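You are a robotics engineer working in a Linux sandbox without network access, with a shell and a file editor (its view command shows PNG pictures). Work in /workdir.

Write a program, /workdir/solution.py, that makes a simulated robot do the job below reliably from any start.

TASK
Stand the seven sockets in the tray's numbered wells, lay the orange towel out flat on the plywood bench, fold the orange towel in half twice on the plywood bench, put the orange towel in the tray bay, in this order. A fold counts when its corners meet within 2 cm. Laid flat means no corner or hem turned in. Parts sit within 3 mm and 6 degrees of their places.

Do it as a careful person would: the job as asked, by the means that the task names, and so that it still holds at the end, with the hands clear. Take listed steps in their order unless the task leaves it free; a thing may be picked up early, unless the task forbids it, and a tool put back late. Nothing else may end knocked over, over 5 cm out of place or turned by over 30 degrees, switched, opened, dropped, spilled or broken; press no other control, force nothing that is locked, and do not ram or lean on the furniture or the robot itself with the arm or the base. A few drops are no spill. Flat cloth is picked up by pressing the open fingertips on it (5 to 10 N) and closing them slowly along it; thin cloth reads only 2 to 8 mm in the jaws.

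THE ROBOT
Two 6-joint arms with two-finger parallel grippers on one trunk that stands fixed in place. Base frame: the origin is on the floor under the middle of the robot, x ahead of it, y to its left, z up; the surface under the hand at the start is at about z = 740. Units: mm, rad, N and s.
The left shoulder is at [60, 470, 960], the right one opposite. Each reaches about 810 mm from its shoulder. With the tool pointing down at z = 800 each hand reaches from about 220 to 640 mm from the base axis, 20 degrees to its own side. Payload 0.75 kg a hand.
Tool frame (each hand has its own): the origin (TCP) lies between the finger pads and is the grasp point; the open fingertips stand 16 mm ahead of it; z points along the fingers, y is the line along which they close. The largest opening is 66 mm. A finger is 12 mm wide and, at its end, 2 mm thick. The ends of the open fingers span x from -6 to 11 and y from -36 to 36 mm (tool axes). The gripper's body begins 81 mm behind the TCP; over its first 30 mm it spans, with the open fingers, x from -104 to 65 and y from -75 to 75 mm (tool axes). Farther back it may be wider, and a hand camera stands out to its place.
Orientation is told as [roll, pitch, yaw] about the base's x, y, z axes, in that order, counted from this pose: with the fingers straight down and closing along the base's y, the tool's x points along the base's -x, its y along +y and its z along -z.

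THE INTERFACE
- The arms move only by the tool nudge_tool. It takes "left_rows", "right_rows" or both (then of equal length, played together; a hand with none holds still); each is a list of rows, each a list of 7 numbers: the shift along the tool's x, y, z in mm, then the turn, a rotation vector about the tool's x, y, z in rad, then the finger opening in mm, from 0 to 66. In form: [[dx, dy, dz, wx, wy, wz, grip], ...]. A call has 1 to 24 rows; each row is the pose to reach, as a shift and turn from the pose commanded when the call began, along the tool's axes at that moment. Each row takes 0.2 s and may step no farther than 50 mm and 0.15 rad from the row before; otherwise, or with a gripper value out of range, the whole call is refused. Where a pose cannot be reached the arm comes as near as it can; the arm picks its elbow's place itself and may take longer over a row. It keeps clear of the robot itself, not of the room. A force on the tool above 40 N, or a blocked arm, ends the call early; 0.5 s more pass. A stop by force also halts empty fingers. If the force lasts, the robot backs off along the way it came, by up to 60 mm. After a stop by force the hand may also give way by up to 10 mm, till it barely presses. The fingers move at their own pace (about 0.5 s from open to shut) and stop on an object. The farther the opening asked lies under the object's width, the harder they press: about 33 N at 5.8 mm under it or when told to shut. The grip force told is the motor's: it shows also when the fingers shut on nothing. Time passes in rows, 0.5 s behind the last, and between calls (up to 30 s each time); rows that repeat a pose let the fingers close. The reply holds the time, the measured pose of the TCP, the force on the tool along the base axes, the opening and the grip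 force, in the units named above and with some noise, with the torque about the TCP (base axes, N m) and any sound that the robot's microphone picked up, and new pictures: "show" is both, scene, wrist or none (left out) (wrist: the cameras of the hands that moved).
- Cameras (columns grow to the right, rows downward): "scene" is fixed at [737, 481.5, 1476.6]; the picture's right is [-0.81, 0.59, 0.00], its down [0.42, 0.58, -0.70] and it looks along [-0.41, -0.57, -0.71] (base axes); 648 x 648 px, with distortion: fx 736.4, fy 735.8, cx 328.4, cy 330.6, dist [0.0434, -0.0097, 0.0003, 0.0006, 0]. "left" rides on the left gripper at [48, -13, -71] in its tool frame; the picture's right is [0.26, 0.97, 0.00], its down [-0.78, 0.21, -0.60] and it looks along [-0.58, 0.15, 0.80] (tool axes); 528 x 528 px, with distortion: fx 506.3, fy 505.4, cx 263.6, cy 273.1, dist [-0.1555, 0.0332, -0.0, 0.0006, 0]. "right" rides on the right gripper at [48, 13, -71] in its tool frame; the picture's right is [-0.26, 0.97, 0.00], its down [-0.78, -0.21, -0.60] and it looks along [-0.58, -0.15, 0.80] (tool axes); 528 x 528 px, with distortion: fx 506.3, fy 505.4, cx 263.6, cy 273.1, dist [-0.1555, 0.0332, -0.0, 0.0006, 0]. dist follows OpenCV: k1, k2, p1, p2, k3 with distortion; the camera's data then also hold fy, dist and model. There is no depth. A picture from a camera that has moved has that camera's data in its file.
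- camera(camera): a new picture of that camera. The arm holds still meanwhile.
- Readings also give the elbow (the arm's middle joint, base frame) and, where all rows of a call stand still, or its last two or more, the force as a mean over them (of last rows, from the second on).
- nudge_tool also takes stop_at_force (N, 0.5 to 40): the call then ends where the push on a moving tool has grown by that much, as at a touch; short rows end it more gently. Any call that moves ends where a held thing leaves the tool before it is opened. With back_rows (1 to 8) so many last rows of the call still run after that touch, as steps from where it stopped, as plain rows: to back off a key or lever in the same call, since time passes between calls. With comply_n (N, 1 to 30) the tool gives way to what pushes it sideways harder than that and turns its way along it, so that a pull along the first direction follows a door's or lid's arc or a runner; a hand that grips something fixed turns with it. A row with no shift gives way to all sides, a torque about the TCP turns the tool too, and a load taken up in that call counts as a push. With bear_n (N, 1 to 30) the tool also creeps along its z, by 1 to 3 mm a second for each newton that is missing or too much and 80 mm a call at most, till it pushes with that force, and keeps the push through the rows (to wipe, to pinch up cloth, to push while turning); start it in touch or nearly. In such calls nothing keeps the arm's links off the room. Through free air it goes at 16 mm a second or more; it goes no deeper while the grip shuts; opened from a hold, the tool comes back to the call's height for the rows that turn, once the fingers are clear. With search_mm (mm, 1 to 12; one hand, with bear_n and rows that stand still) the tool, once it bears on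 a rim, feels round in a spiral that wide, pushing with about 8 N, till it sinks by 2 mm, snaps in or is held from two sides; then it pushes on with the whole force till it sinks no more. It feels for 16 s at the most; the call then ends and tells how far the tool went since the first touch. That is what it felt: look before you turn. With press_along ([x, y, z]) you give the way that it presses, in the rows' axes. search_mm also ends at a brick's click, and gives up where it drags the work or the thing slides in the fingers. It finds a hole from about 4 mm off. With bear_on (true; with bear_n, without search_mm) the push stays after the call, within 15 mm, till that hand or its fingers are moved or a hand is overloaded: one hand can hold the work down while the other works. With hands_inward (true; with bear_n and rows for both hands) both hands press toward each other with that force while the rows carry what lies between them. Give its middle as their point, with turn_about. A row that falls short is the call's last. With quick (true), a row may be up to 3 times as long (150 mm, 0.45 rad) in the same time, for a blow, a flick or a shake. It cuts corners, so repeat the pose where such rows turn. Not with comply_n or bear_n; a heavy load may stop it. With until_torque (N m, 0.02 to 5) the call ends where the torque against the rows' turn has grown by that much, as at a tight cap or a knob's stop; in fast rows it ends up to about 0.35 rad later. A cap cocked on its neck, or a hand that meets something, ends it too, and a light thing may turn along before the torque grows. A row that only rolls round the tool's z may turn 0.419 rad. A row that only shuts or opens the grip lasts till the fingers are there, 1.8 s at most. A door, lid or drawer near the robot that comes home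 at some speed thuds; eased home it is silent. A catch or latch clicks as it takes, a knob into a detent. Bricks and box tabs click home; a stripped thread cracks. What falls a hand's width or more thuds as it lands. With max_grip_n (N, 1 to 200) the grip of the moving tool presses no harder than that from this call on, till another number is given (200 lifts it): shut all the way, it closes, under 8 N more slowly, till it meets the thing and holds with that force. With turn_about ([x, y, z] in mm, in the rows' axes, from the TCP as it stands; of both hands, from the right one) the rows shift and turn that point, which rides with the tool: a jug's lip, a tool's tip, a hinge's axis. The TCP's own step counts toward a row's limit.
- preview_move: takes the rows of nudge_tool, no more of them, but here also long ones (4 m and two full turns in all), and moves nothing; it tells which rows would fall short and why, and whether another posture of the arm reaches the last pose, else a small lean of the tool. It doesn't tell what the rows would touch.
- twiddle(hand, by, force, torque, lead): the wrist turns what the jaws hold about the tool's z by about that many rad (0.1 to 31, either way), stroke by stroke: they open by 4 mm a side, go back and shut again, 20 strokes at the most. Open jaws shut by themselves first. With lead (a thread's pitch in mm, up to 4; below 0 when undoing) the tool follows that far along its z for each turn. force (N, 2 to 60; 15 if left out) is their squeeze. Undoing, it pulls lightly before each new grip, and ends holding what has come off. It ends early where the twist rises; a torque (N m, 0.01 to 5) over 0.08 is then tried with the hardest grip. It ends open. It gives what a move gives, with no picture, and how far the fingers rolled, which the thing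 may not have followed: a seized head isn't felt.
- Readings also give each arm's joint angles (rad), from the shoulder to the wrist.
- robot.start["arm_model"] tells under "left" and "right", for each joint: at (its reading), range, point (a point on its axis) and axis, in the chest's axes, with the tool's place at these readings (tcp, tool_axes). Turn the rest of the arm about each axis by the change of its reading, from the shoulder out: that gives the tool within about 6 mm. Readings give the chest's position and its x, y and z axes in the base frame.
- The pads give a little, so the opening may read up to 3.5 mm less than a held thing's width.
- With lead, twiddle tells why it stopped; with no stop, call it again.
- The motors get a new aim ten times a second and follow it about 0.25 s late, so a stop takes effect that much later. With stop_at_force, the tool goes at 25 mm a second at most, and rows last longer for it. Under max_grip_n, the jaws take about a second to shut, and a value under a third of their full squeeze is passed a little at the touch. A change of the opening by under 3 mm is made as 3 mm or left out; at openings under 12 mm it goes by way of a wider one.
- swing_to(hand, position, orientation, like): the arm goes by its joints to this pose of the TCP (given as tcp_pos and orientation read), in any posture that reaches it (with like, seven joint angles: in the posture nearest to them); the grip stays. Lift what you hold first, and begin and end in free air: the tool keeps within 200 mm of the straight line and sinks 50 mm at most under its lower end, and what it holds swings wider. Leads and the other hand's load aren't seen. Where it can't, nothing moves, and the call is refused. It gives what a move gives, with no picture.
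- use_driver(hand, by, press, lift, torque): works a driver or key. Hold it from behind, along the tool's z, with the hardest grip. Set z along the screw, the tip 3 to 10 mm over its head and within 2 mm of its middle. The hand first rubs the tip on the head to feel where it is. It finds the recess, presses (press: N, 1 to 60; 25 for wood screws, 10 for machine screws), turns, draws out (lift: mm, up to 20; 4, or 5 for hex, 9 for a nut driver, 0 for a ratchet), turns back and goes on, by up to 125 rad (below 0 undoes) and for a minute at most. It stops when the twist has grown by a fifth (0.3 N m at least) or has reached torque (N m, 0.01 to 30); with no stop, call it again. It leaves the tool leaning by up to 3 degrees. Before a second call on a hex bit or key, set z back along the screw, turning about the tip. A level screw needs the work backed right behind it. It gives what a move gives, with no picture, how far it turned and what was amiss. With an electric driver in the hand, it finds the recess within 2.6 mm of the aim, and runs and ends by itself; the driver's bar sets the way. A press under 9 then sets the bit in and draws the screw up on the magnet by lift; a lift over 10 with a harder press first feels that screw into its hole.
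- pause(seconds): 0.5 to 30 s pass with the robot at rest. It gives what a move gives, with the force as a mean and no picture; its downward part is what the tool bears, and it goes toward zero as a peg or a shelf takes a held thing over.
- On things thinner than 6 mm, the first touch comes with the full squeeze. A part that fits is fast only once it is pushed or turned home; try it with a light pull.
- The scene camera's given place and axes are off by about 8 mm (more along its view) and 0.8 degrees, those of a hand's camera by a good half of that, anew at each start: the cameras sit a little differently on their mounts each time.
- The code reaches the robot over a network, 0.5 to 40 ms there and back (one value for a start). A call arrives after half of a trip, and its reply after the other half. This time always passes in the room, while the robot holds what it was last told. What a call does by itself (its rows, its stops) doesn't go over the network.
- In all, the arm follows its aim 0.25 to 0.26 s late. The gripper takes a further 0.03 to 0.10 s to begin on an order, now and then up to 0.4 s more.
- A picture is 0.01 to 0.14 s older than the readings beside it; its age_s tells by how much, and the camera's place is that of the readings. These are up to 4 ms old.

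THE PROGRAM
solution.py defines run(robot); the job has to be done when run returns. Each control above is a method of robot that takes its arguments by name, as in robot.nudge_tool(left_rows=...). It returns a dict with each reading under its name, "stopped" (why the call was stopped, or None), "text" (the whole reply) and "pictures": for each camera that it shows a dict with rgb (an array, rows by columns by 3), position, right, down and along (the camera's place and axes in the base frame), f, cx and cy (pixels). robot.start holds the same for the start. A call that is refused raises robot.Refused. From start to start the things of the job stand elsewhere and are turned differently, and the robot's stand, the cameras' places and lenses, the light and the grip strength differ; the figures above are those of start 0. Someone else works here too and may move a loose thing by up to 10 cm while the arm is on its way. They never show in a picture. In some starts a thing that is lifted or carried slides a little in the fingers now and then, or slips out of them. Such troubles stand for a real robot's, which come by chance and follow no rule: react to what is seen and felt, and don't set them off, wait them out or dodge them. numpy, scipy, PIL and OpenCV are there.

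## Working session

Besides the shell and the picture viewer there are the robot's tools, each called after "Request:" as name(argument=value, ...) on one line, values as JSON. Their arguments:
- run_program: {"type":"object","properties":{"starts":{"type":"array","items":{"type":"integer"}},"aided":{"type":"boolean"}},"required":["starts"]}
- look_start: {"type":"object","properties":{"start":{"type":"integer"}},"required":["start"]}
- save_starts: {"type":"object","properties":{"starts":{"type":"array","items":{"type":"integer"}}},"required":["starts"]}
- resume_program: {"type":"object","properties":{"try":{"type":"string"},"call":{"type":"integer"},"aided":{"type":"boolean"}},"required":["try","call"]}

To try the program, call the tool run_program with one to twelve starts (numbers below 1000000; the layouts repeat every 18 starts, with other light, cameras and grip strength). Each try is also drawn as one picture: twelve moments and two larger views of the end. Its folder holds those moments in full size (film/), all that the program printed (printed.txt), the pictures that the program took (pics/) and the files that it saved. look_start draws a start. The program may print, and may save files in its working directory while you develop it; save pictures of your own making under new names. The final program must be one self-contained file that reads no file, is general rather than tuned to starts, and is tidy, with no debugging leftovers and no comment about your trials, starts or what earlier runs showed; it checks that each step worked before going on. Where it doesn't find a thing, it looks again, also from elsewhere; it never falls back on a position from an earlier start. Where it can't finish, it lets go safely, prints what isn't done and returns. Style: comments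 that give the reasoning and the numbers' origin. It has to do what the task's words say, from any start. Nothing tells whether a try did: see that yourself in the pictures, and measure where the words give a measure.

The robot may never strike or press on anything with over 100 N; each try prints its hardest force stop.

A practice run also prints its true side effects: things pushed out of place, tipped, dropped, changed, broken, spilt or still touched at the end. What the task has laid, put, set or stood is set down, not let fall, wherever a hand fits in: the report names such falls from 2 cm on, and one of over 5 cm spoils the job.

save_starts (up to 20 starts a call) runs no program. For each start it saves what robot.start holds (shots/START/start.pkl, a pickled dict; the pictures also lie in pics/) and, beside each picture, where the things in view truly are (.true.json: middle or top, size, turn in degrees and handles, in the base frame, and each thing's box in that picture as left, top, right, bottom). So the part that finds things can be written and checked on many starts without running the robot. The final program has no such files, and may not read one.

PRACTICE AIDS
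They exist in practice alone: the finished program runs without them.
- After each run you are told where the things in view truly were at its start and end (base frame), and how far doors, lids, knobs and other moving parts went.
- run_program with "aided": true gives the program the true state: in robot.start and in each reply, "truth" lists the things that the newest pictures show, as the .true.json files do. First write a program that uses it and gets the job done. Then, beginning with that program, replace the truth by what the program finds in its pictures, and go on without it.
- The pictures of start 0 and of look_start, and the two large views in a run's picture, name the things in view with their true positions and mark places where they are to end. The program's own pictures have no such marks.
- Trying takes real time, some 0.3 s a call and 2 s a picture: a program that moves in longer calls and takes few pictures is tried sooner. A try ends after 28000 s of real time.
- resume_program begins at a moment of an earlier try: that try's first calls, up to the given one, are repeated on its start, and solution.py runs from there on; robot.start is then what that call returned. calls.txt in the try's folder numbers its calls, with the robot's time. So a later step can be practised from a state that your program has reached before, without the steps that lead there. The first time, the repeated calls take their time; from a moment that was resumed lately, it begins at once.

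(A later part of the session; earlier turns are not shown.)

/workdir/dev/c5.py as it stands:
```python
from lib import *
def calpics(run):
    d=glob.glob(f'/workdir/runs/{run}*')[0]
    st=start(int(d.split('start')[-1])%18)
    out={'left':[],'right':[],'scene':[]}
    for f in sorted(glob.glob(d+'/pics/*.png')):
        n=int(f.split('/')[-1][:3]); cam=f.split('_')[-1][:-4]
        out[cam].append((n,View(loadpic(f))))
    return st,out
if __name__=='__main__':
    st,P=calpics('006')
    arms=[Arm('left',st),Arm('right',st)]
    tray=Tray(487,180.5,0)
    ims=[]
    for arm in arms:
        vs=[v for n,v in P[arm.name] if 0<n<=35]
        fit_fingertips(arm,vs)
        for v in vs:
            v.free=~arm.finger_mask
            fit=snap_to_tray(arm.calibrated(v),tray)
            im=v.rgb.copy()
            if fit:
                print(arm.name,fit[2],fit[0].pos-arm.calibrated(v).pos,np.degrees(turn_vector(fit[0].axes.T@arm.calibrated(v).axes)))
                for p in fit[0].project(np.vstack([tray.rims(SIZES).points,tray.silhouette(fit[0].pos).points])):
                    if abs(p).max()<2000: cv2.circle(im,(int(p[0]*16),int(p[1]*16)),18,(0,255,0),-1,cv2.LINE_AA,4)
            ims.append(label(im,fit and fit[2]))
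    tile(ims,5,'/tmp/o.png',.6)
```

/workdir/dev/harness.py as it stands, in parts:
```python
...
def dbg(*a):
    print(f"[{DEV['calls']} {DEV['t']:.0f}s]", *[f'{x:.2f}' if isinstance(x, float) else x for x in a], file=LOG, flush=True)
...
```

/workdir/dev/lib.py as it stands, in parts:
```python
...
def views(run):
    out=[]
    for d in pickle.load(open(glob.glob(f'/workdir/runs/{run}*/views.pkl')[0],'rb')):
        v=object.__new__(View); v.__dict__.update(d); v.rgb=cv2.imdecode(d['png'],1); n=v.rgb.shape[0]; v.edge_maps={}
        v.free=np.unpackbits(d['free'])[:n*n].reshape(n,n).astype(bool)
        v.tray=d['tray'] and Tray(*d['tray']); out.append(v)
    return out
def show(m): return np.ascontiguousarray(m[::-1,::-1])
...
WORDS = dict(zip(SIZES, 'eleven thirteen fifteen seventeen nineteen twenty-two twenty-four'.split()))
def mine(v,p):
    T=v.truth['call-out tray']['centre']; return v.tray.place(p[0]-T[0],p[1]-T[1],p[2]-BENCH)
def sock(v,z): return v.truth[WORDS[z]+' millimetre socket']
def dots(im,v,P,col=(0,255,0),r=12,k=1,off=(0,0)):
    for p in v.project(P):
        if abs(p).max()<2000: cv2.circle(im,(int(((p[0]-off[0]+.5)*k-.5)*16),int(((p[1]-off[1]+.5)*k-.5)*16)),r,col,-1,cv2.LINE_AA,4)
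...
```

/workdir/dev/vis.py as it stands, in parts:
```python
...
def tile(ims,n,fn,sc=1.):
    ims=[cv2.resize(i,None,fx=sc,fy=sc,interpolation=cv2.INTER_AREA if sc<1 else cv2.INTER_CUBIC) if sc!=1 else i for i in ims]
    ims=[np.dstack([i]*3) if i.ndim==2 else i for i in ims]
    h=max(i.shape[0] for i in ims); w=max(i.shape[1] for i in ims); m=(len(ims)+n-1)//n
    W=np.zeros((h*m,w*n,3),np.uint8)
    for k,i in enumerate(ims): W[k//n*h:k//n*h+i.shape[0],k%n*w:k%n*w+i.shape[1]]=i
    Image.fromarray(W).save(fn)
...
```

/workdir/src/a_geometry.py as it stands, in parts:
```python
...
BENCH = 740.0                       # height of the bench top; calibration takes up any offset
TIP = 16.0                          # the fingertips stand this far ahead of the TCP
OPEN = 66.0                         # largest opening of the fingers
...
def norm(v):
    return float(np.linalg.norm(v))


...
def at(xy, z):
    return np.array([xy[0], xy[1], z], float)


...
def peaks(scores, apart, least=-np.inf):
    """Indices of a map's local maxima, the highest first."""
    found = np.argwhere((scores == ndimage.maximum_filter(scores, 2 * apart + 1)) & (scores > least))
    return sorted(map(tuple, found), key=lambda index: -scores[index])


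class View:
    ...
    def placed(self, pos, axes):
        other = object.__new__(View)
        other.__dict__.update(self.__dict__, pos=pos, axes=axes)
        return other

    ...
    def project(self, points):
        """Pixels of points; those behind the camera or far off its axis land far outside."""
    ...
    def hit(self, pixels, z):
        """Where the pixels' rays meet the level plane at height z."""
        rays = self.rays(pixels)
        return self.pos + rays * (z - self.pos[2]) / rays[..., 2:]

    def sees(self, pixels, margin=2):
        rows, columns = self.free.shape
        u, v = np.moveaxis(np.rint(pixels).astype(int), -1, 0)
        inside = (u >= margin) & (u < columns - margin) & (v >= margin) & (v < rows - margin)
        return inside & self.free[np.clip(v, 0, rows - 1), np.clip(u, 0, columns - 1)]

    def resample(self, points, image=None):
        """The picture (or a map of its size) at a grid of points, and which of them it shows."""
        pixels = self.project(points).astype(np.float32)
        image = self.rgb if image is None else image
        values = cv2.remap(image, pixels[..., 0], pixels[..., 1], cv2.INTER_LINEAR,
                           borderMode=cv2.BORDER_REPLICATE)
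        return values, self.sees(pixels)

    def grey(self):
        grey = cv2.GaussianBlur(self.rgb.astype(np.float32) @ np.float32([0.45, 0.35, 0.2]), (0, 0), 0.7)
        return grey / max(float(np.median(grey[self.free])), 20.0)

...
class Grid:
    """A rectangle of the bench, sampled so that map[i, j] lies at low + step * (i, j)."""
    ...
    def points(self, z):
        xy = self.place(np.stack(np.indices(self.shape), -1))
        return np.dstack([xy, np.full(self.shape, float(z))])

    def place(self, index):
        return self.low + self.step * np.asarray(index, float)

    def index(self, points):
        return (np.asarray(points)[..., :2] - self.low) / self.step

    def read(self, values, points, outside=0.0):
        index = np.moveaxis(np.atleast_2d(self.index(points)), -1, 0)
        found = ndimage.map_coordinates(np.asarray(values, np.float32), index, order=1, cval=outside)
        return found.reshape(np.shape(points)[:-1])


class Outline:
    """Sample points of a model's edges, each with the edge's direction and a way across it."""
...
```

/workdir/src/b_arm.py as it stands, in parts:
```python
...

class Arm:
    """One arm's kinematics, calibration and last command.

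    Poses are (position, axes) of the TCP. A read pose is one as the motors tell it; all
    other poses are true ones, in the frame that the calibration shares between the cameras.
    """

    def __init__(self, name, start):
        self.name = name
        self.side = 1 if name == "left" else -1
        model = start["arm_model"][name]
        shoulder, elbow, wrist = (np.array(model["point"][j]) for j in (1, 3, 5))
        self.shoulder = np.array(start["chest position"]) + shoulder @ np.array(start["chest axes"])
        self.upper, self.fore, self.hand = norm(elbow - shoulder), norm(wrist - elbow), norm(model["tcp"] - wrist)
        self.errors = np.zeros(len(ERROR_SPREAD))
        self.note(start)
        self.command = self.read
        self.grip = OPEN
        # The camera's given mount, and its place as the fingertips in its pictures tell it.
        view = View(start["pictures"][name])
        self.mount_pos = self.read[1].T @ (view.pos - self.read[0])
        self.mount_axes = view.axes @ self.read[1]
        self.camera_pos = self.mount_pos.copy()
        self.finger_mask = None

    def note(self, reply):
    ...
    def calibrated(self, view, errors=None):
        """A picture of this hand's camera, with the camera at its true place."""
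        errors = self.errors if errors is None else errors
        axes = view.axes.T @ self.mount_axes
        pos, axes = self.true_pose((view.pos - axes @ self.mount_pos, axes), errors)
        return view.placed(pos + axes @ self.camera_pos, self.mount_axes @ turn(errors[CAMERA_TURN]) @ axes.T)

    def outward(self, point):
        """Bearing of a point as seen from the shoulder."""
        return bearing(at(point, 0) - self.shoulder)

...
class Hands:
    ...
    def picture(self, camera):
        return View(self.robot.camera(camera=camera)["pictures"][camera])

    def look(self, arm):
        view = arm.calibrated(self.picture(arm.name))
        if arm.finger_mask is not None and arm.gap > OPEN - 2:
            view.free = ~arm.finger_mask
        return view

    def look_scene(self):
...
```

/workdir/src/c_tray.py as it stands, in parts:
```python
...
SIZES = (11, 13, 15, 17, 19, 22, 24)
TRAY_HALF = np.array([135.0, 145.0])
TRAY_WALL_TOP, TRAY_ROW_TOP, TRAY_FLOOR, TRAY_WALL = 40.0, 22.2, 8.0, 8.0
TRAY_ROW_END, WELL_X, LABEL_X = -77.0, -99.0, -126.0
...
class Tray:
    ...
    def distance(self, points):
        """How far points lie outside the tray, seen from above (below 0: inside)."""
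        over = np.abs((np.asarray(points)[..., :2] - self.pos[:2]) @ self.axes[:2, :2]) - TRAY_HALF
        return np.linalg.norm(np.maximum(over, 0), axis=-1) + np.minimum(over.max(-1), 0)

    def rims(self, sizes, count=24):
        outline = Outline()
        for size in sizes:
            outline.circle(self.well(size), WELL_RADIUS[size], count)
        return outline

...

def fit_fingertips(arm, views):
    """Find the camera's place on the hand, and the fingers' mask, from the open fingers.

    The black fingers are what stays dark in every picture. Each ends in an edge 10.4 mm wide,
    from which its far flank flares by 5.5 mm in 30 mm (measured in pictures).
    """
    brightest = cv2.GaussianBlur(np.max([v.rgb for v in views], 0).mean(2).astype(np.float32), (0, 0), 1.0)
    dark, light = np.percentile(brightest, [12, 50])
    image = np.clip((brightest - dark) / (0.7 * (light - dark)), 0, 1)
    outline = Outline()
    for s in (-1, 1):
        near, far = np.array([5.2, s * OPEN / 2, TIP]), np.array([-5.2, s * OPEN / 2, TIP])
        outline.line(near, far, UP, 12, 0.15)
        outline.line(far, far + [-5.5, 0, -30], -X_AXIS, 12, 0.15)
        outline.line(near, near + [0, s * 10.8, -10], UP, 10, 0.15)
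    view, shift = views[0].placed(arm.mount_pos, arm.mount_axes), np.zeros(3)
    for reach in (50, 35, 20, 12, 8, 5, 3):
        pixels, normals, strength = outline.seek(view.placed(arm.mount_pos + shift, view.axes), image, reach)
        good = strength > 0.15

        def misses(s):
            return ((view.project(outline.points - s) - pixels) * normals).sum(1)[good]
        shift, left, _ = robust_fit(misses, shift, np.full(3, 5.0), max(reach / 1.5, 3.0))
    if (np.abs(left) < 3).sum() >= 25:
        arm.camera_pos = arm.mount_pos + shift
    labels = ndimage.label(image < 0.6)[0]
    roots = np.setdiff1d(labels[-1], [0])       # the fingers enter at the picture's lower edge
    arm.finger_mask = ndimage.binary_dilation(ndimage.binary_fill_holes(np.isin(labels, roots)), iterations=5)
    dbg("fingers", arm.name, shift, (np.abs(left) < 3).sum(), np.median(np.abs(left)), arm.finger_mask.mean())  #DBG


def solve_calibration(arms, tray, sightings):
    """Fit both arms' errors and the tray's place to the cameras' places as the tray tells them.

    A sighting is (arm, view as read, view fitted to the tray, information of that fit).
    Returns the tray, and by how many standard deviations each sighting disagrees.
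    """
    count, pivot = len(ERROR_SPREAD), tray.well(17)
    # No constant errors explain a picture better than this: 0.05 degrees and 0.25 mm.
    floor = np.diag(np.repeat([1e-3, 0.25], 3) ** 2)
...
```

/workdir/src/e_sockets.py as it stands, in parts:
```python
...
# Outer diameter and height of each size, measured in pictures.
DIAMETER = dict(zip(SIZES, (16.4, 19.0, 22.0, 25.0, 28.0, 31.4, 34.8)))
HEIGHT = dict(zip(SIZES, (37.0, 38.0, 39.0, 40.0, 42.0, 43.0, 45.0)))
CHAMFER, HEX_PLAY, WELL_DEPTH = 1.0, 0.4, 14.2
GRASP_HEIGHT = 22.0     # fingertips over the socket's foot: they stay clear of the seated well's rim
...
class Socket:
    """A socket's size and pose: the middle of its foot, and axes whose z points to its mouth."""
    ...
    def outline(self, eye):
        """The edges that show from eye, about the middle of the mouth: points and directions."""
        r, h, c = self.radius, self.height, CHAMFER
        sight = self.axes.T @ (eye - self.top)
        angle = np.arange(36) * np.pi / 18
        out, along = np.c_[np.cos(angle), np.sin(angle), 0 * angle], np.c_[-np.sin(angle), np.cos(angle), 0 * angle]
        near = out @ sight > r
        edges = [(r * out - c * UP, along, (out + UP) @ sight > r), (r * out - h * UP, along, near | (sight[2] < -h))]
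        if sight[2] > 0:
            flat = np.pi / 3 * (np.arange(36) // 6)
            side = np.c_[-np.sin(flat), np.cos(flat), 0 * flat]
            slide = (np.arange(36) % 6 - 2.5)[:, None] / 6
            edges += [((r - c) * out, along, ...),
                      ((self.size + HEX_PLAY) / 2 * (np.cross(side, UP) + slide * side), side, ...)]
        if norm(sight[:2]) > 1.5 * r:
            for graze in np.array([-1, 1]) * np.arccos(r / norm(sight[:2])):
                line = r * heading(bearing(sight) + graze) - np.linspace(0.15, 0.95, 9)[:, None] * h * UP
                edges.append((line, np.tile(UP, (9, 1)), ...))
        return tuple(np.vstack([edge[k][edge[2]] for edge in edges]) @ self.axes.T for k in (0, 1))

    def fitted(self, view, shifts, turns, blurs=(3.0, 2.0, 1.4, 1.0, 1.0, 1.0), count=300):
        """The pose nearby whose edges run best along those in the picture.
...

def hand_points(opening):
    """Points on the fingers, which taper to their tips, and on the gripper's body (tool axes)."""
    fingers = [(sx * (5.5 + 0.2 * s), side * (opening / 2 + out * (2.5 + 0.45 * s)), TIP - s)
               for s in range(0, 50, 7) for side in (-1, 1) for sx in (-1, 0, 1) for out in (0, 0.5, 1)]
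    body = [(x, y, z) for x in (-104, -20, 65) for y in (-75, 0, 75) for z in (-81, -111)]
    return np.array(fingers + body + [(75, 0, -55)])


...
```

View /tmp/o.png

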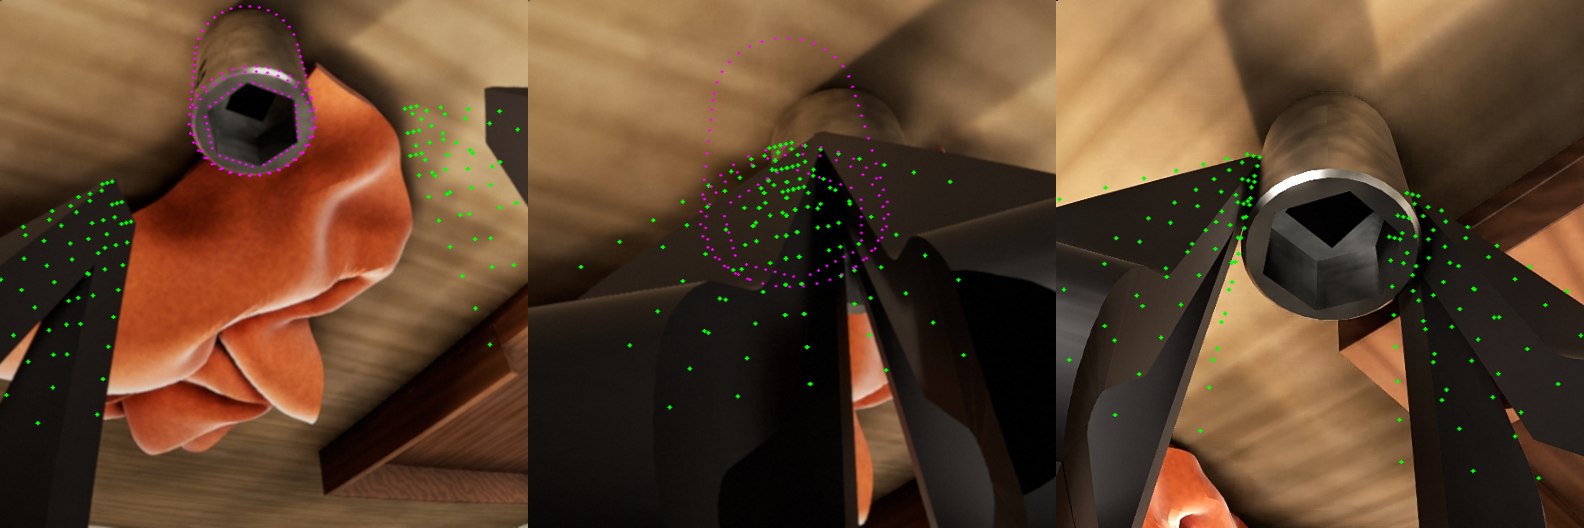

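```bash
cd /workdir; python3 - <<'E'
s=open('src/c_tray.py').read()
s=s.replace('''    view, shift = views[0].placed(arm.mount_pos, arm.mount_axes), np.zeros(3)
    for reach in (50, 35, 20, 12, 8, 5, 3):
''','''    view = views[0].placed(arm.mount_pos, arm.mount_axes)
    shifts = 2.0 * (np.indices((19, 19, 19)).reshape(3, -1).T - 9)
    (outer, seen), (inner, _) = (view.resample(outline.points + k * outline.across - shifts[:, None], image) for k in (2, -2))
    shift = shifts[np.argmax(((outer - inner) * seen).mean(1) - 2e-4 * (shifts ** 2).sum(1))]
    for reach in (14, 10, 7, 5, 3):
''')
open('src/c_tray.py','w').write(s)
E
cd dev; cat > c7.py <<'E'
from c5 import *
ims=[]
for run in ('009_start5','009_start7','009_start11','009_start16'):
    st,P=calpics(run)
    for h in ('left','right'):
        arm=Arm(h,st); vs=[v for n,v in P[h] if n>0][:9 if h=='left' else 6]; fit_fingertips(arm,vs)
        im=np.max([v.rgb for v in vs],0); im[arm.finger_mask]//=2; dots(im,vs[0].placed(arm.camera_pos,arm.mount_axes),hand_points(66)[:-19],r=30); ims.append(im)
tile(ims,4,'/tmp/o.png',.6)
E
python3 c7.py
```

```text
fingers left [ 0.92 -0.02 -8.55] 65 0.3733281641915757 0.11601096189164371
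fingers right [-8.04 -3.69  5.54] 65 1.070679725033767 0.10750616965105601
fingers left [-6.16  4.64  1.21] 68 0.875411589595046 0.11865099862258953
fingers right [-1.72 -6.91 -1.34] 67 0.4248224938111727 0.1349180727731864
fingers left [-0.61 -2.57 -5.38] 55 0.37841782423443693 0.09813332185491276
fingers right [ -5.58  -2.03 -11.86] 37 0.7868882347611886 0.13018681129476584
fingers left [-4.75 -4.12 -1.29] 61 0.5528217040054699 0.08222494834710743
fingers right [ 0.75 -0.27 -3.82] 63 0.3596724409226185 0.11091023875114785
```

View /tmp/o.png

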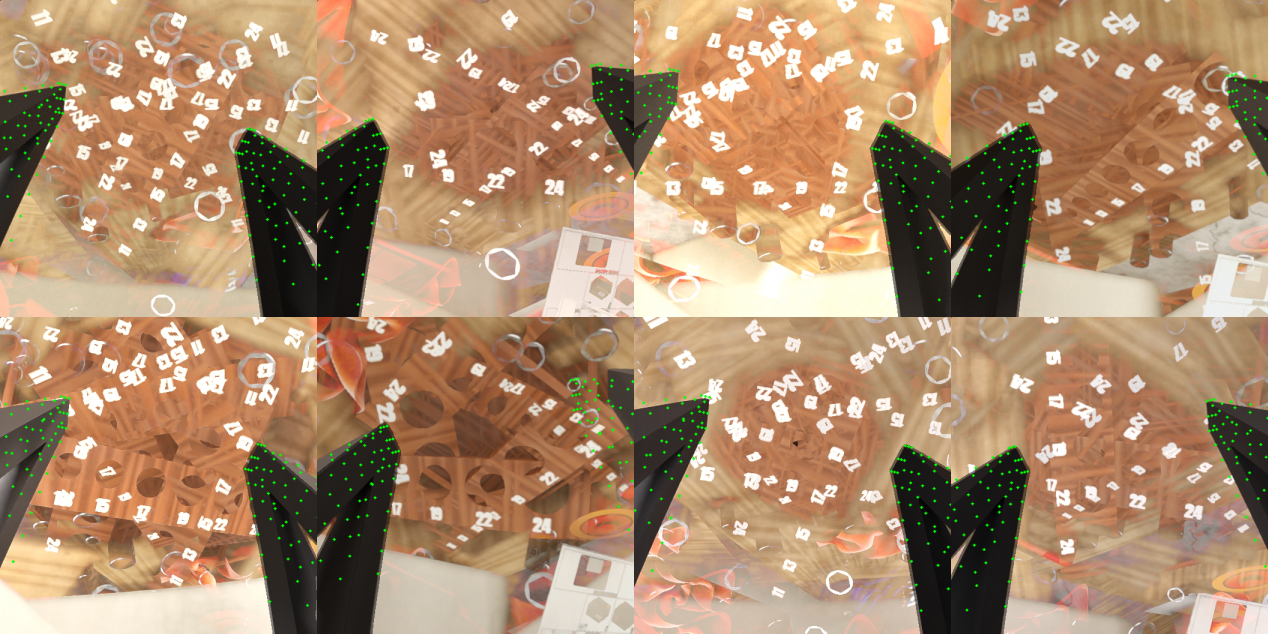

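```bash
cd /workdir; python3 - <<'E'
s=open('src/c_tray.py').read()
a=s.index('def fit_fingertips'); b=s.index("    outline = Outline()\n    for s in (-1, 1):\n        near")
s=s[:a]+'''def fit_fingertips(arm, views):
    """Find the camera's place on the hand from the open fingers; False if they do not show.

    The black fingers are what stays put while warm-coloured wood passes behind them.
    """
    warmth = cv2.GaussianBlur(np.mean([v.rgb for v in views], 0).astype(np.float32) @ np.float32([1, 0, -0.8]), (0, 0), 1.0)
    dark, light = np.percentile(warmth, [5, 55])
    image = np.clip((warmth - dark) / (0.7 * (light - dark)), 0, 1)
'''+s[b:]
a=s.index("    if (np.abs(left) < 3).sum() >= 25:"); b=s.index("def solve_calibration")
s=s[:a]+'''    arm.camera_pos = arm.mount_pos + shift
    dbg("fingers", arm.name, shift, (np.abs(left) < 3).sum(), np.median(np.abs(left)))  #DBG
    return (np.abs(left) < 3).sum() >= 42      # more than one finger's worth of the 68 points


'''+s[b:]
open('src/c_tray.py','w').write(s)

s=open('src/a_geometry.py').read()
s=s.replace('''    def resample(self''','''    def hide(self, points, margin=5):
        """Mark what lies behind a convex body, given by points on it, as not seen."""
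        pixels = self.project(points).reshape(-1, 2)
        pixels = pixels[pixels[:, 0] > -1e3].astype(np.int32)
        if len(pixels) > 2:
            body, hull = np.zeros(self.free.shape, np.uint8), cv2.convexHull(pixels)
            cv2.polylines(cv2.fillConvexPoly(body, hull, 1), [hull], True, 1, 2 * margin)
            self.free = self.free & (body == 0)

    def resample(self''')
open('src/a_geometry.py','w').write(s)

s=open('src/b_arm.py').read()
s=s.replace('''

class Arm:''','''

def finger_points(opening):
    """Points on the two fingers, which taper to their tips (tool axes; measured in pictures)."""
    return np.array([[(x * (5.4 + 0.19 * s), side * (opening / 2 + y * (2.5 + 0.45 * s)), TIP - s)
                      for s in range(0, 71, 5) for x in (-1, 0, 1) for y in (0, 0.5, 1)] for side in (-1, 1)])


class Arm:''',1)
s=s.replace("        self.finger_mask = None\n","")
s=s.replace('''    def outward(self''','''    def hide_fingers(self, view, opening):
        on_hand = view.placed(self.camera_pos, self.mount_axes)
        for finger in finger_points(opening):
            on_hand.hide(finger, 6)
        view.free = on_hand.free
        return view

    def outward(self''')
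s=s.replace('''        view = arm.calibrated(self.picture(arm.name))
        if arm.finger_mask is not None and arm.gap > OPEN - 2:
            view.free = ~arm.finger_mask
        return view
''','''        return arm.hide_fingers(arm.calibrated(self.picture(arm.name)), arm.gap)
''')
open('src/b_arm.py','w').write(s)
E
cd dev; sed -i 's/im\[arm.finger_mask\]\/\/=2;/im[~arm.hide_fingers(vs[0],66).free]+=60;/; s/np.max(\[v.rgb for v in vs\],0)/np.mean([v.rgb for v in vs],0).astype(np.uint8)/; s/hand_points(66)\[:-19\]/finger_points(66).reshape(-1,3)/' c7.py; python3 c7.py
```

```text
fingers left [ 0.94 -0.13 -8.48] 63 0.28210184229588514
fingers right [-8.13 -3.71  5.91] 65 0.8210463485300388
fingers left [-6.19  4.64  1.48] 67 0.8840312346363148
fingers right [-1.79 -6.81 -1.17] 67 0.49217720550983024
fingers left [-0.83 -2.63 -5.45] 62 0.4026959356032387
fingers right [-13.2   -8.93   4.12] 57 0.5726772339313471
fingers left [-4.76 -4.12 -1.2 ] 61 0.6204622830045488
fingers right [ 0.73 -0.26 -3.63] 63 0.3768708704351656
```

View /tmp/o.png

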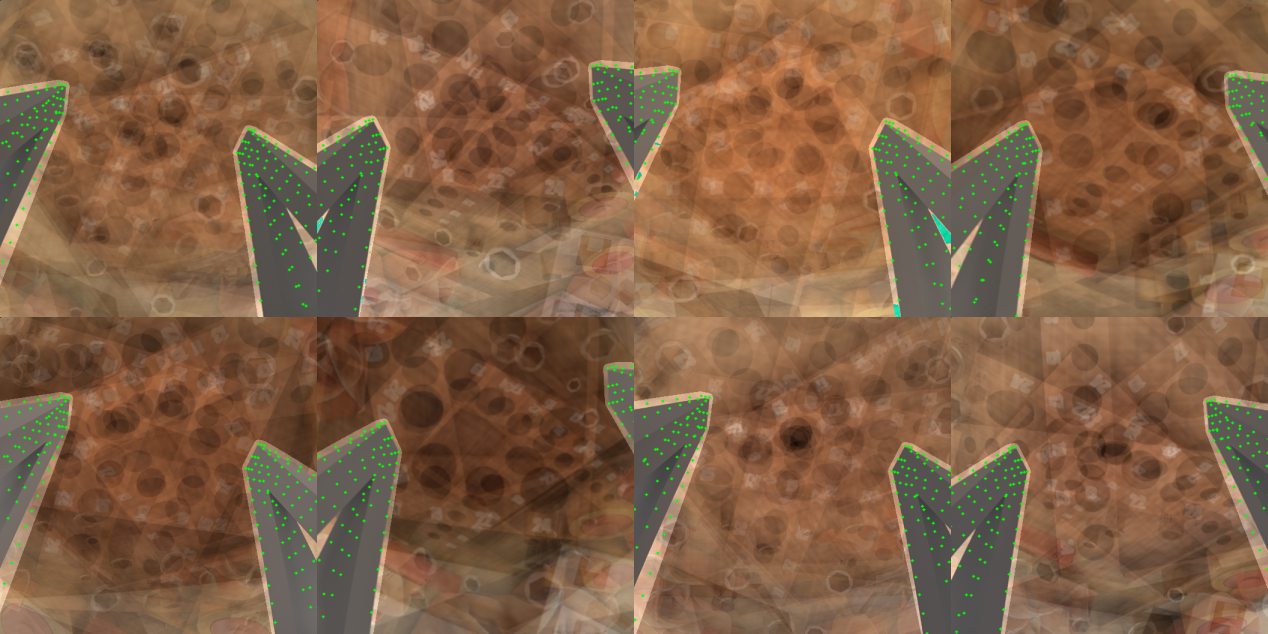

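```bash
cd /workdir; python3 - <<'E'
s=open('src/c_tray.py').read()
s=s.replace("def fit_fingertips(arm, views):","def fit_fingertips(arm, views, opening):").replace("s * OPEN / 2","s * opening / 2").replace("from the open fingers; False","from the fingers; False")
s=s.replace("(19, 19, 19)).reshape(3, -1).T - 9)","(23, 23, 23)).reshape(3, -1).T - 11)").replace("np.full(3, 5.0), max(reach / 1.5","np.full(3, 8.0), max(reach / 1.5")
s=s.replace('''    def rims(self''','''    def corners(self):
        return np.array([self.place(x * TRAY_HALF[0], y * TRAY_HALF[1], z * (TRAY_WALL_TOP if x > 0 else TRAY_ROW_TOP))
                         for x in (-1, 1) for y in (-1, 1) for z in (0, 1)]
                        + [self.place(TRAY_ROW_END, y * TRAY_HALF[1], TRAY_WALL_TOP) for y in (-1, 1)])

    def rims(self''')
open('src/c_tray.py','w').write(s)
s=open('src/e_sockets.py').read()
s=s.replace("(16.4, 19.0, 22.0, 25.0, 28.0, 31.4, 34.8)","(16.2, 18.8, 21.7, 24.7, 27.5, 31.1, 34.5)")
s=s.replace("CHAMFER, HEX_PLAY, WELL_DEPTH = 1.0, 0.4, 14.2","CHAMFER, WELL_DEPTH = 1.0, 14.2").replace("(self.size + HEX_PLAY) / 2","self.size / 2")
a=s.index('def hand_points')
s=s[:a]+'''def spot_standing(view, sizes, low, high, floor=BENCH):
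    """The upright sockets that a picture shows in a rectangle of the bench, the surest first.

    Rings of each size are tried all over the picture, rectified at the height of the mouths;
    the best places are then fitted with the whole outline of the sizes that come into question.
    """
    grid, level = Grid(low, high, 0.8), floor + HEIGHT[17]
    flat = view.rectified(grid, level)
    edges, reach = flat.edges(1.2) * flat.free, 26
    offset = (np.indices((2 * reach + 1,) * 2).T - reach) @ [1, 1j] * grid.step
    scores = []
    for size in SIZES:
        rings = sum(np.exp(-((np.abs(offset) - radius) / 0.9) ** 2) for radius in (DIAMETER[size] / 2 - 0.3, 0.53 * size))
        kernel = rings * np.exp(2j * np.angle(offset)) / rings.sum()
        scores.append(sum(cv2.filter2D(part(edges).astype(np.float32), -1, part(kernel)) for part in (np.real, np.imag)))
    best, found = np.max(scores, 0), []
    for index in peaks(best, 10, 0.2)[:10]:
        pixel, likely = view.project(at(grid.place(index), level)), np.argmax([score[index] for score in scores])
        fits = [Socket(size, at(view.hit(pixel, floor + HEIGHT[size]), floor)).fitted(view, np.eye(3)[:2], [], (1.4, 1.0, 0.7, 0.7), 150)
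                for size in SIZES[max(likely - 1, 0):likely + 3]]
        found.append(max(fits, key=lambda fit: fit.score))
    return sorted((s for s in found if s.size in sizes), key=lambda s: -s.score)
'''
open('src/e_sockets.py','w').write(s)
s=open('src/a_geometry.py').read()
s=s.replace('''    def grey(self''','''    def rectified(self, grid, z):
        """The picture as a map of the level plane at height z; it has no camera."""
        flat = self.placed(None, None)
        (flat.rgb, flat.free), flat.edge_maps = self.resample(grid.points(z)), {}
        return flat

    def grey(self''')
open('src/a_geometry.py','w').write(s)
E
cd dev; cat > s4.py <<'E'
from lib import *
for st in (5,7,11,16):
    for v in views(f'009_start{st}'):
        if v.tag not in ('survey',): continue
        t0=time.time(); c=v.hit(np.array([264,210.]),780)
        F=spot_standing(v,SIZES,c-190,c+190)
        T={z:mine(v,sock(v,z)['centre']) for z in SIZES if WORDS[z]+' millimetre socket' in v.truth}
        vis=[z for z in T if v.sees(v.project(at(T[z],780)),12)]
        out=[]
        for s in F:
            z=min(T,key=lambda z:norm((T[z]-s.foot)[:2])); d=norm((T[z]-s.foot)[:2])
            out.append((f'{s.size}' if z==s.size else f'{s.size}!{z}')+f':{s.score:.2f}/{d:.1f}' if d<8 else f'(x{s.score:.2f}{"T" if v.tray.distance(s.foot)<0 else ""})')
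        print(st,v.cam[0],vis,' '.join(out),round(time.time()-t0,1))
E
python3 s4.py
```

```text
5 r [11, 24] 24:0.74/0.6 (x0.34) (x0.33) (x0.32) (x0.30) (x0.30) (x0.28) (x0.24) (x0.23) (x0.23) 0.6
5 r [11, 22, 24] 22:0.76/0.7 24:0.72/0.4 11:0.67/0.8 (x0.57T) (x0.54T) (x0.53T) (x0.51T) (x0.42T) (x0.42T) (x0.36T) 0.5
5 l [13, 15, 19, 22] 19:0.76/0.4 11!13:0.75/0.3 22:0.71/0.2 15:0.69/0.6 (x0.61T) (x0.60T) (x0.59T) (x0.56T) (x0.56T) (x0.52T) 0.6
5 l [15, 17, 19] 17:0.74/0.4 15:0.68/0.9 (x0.63T) (x0.56T) (x0.53T) (x0.48T) (x0.47T) (x0.40T) (x0.38) (x0.32) 0.6
7 r [13, 24] 13:0.76/0.9 19!24:0.34/5.5 (x0.32) (x0.30) (x0.29) (x0.28) (x0.24) (x0.23) (x0.23) (x0.21) 0.6
7 r [11, 22, 24] 22:0.73/0.3 11:0.73/0.8 24:0.68/0.3 (x0.60T) (x0.55T) (x0.46T) (x0.39T) (x0.29) (x0.28) (x0.27) 0.5
7 l [11, 15, 17, 19, 22, 24] 15:0.78/0.4 11:0.71/0.6 22:0.70/0.3 (x0.60T) (x0.59T) (x0.58T) (x0.58T) (x0.58T) (x0.57T) (x0.56T) 0.6
7 l [15, 17, 19] 17:0.70/0.2 19:0.70/0.1 (x0.64T) (x0.58T) (x0.57T) (x0.48T) (x0.47T) (x0.43T) (x0.42) (x0.32) 0.6
11 r [24] 24:0.74/1.7 (x0.35) (x0.34) (x0.31) (x0.26) (x0.26) (x0.24) (x0.24) (x0.20) (x0.12) 0.5
11 r [11, 13, 15, 17, 22] 22:0.73/0.9 13:0.73/2.0 11:0.72/1.2 (x0.54T) (x0.53T) (x0.53T) 15:0.47/1.3 (x0.42T) (x0.39T) (x0.36T) 0.6
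11 l [11, 13, 15, 17, 19, 22] 15:0.80/0.9 17:0.78/1.0 19:0.76/0.5 11:0.72/0.3 13:0.66/0.6 (x0.60T) (x0.59T) (x0.59T) (x0.57T) (x0.57T) 0.7
11 l [19] (x0.62T) (x0.60T) (x0.57T) (x0.54T) (x0.42T) (x0.39T) (x0.39T) (x0.33) (x0.31T) (x0.30) 0.6
16 r [13, 22, 24] 22:0.68/1.7 (x0.32) (x0.32) (x0.30) (x0.25) (x0.25) (x0.24) (x0.22) (x0.21) (x0.10) 0.6
16 r [11, 13, 22, 24] 24:0.77/0.5 11!13:0.73/0.5 11:0.70/0.7 22:0.60/1.4 (x0.57T) 19:0.55/1.8 (x0.48T) (x0.42T) (x0.39T) (x0.35T) 0.6
16 l [11, 17, 19] 17:0.77/0.2 11:0.74/0.8 19:0.73/0.6 (x0.64T) (x0.59T) (x0.58T) (x0.56T) (x0.56T) (x0.52T) (x0.48T) 0.7
16 l [15, 17, 19] 15:0.74/2.0 (x0.65T) 19:0.61/2.6 (x0.54T) (x0.53T) (x0.47T) 11!17:0.44/4.9 (x0.44T) (x0.40T) (x0.39) 0.6
```

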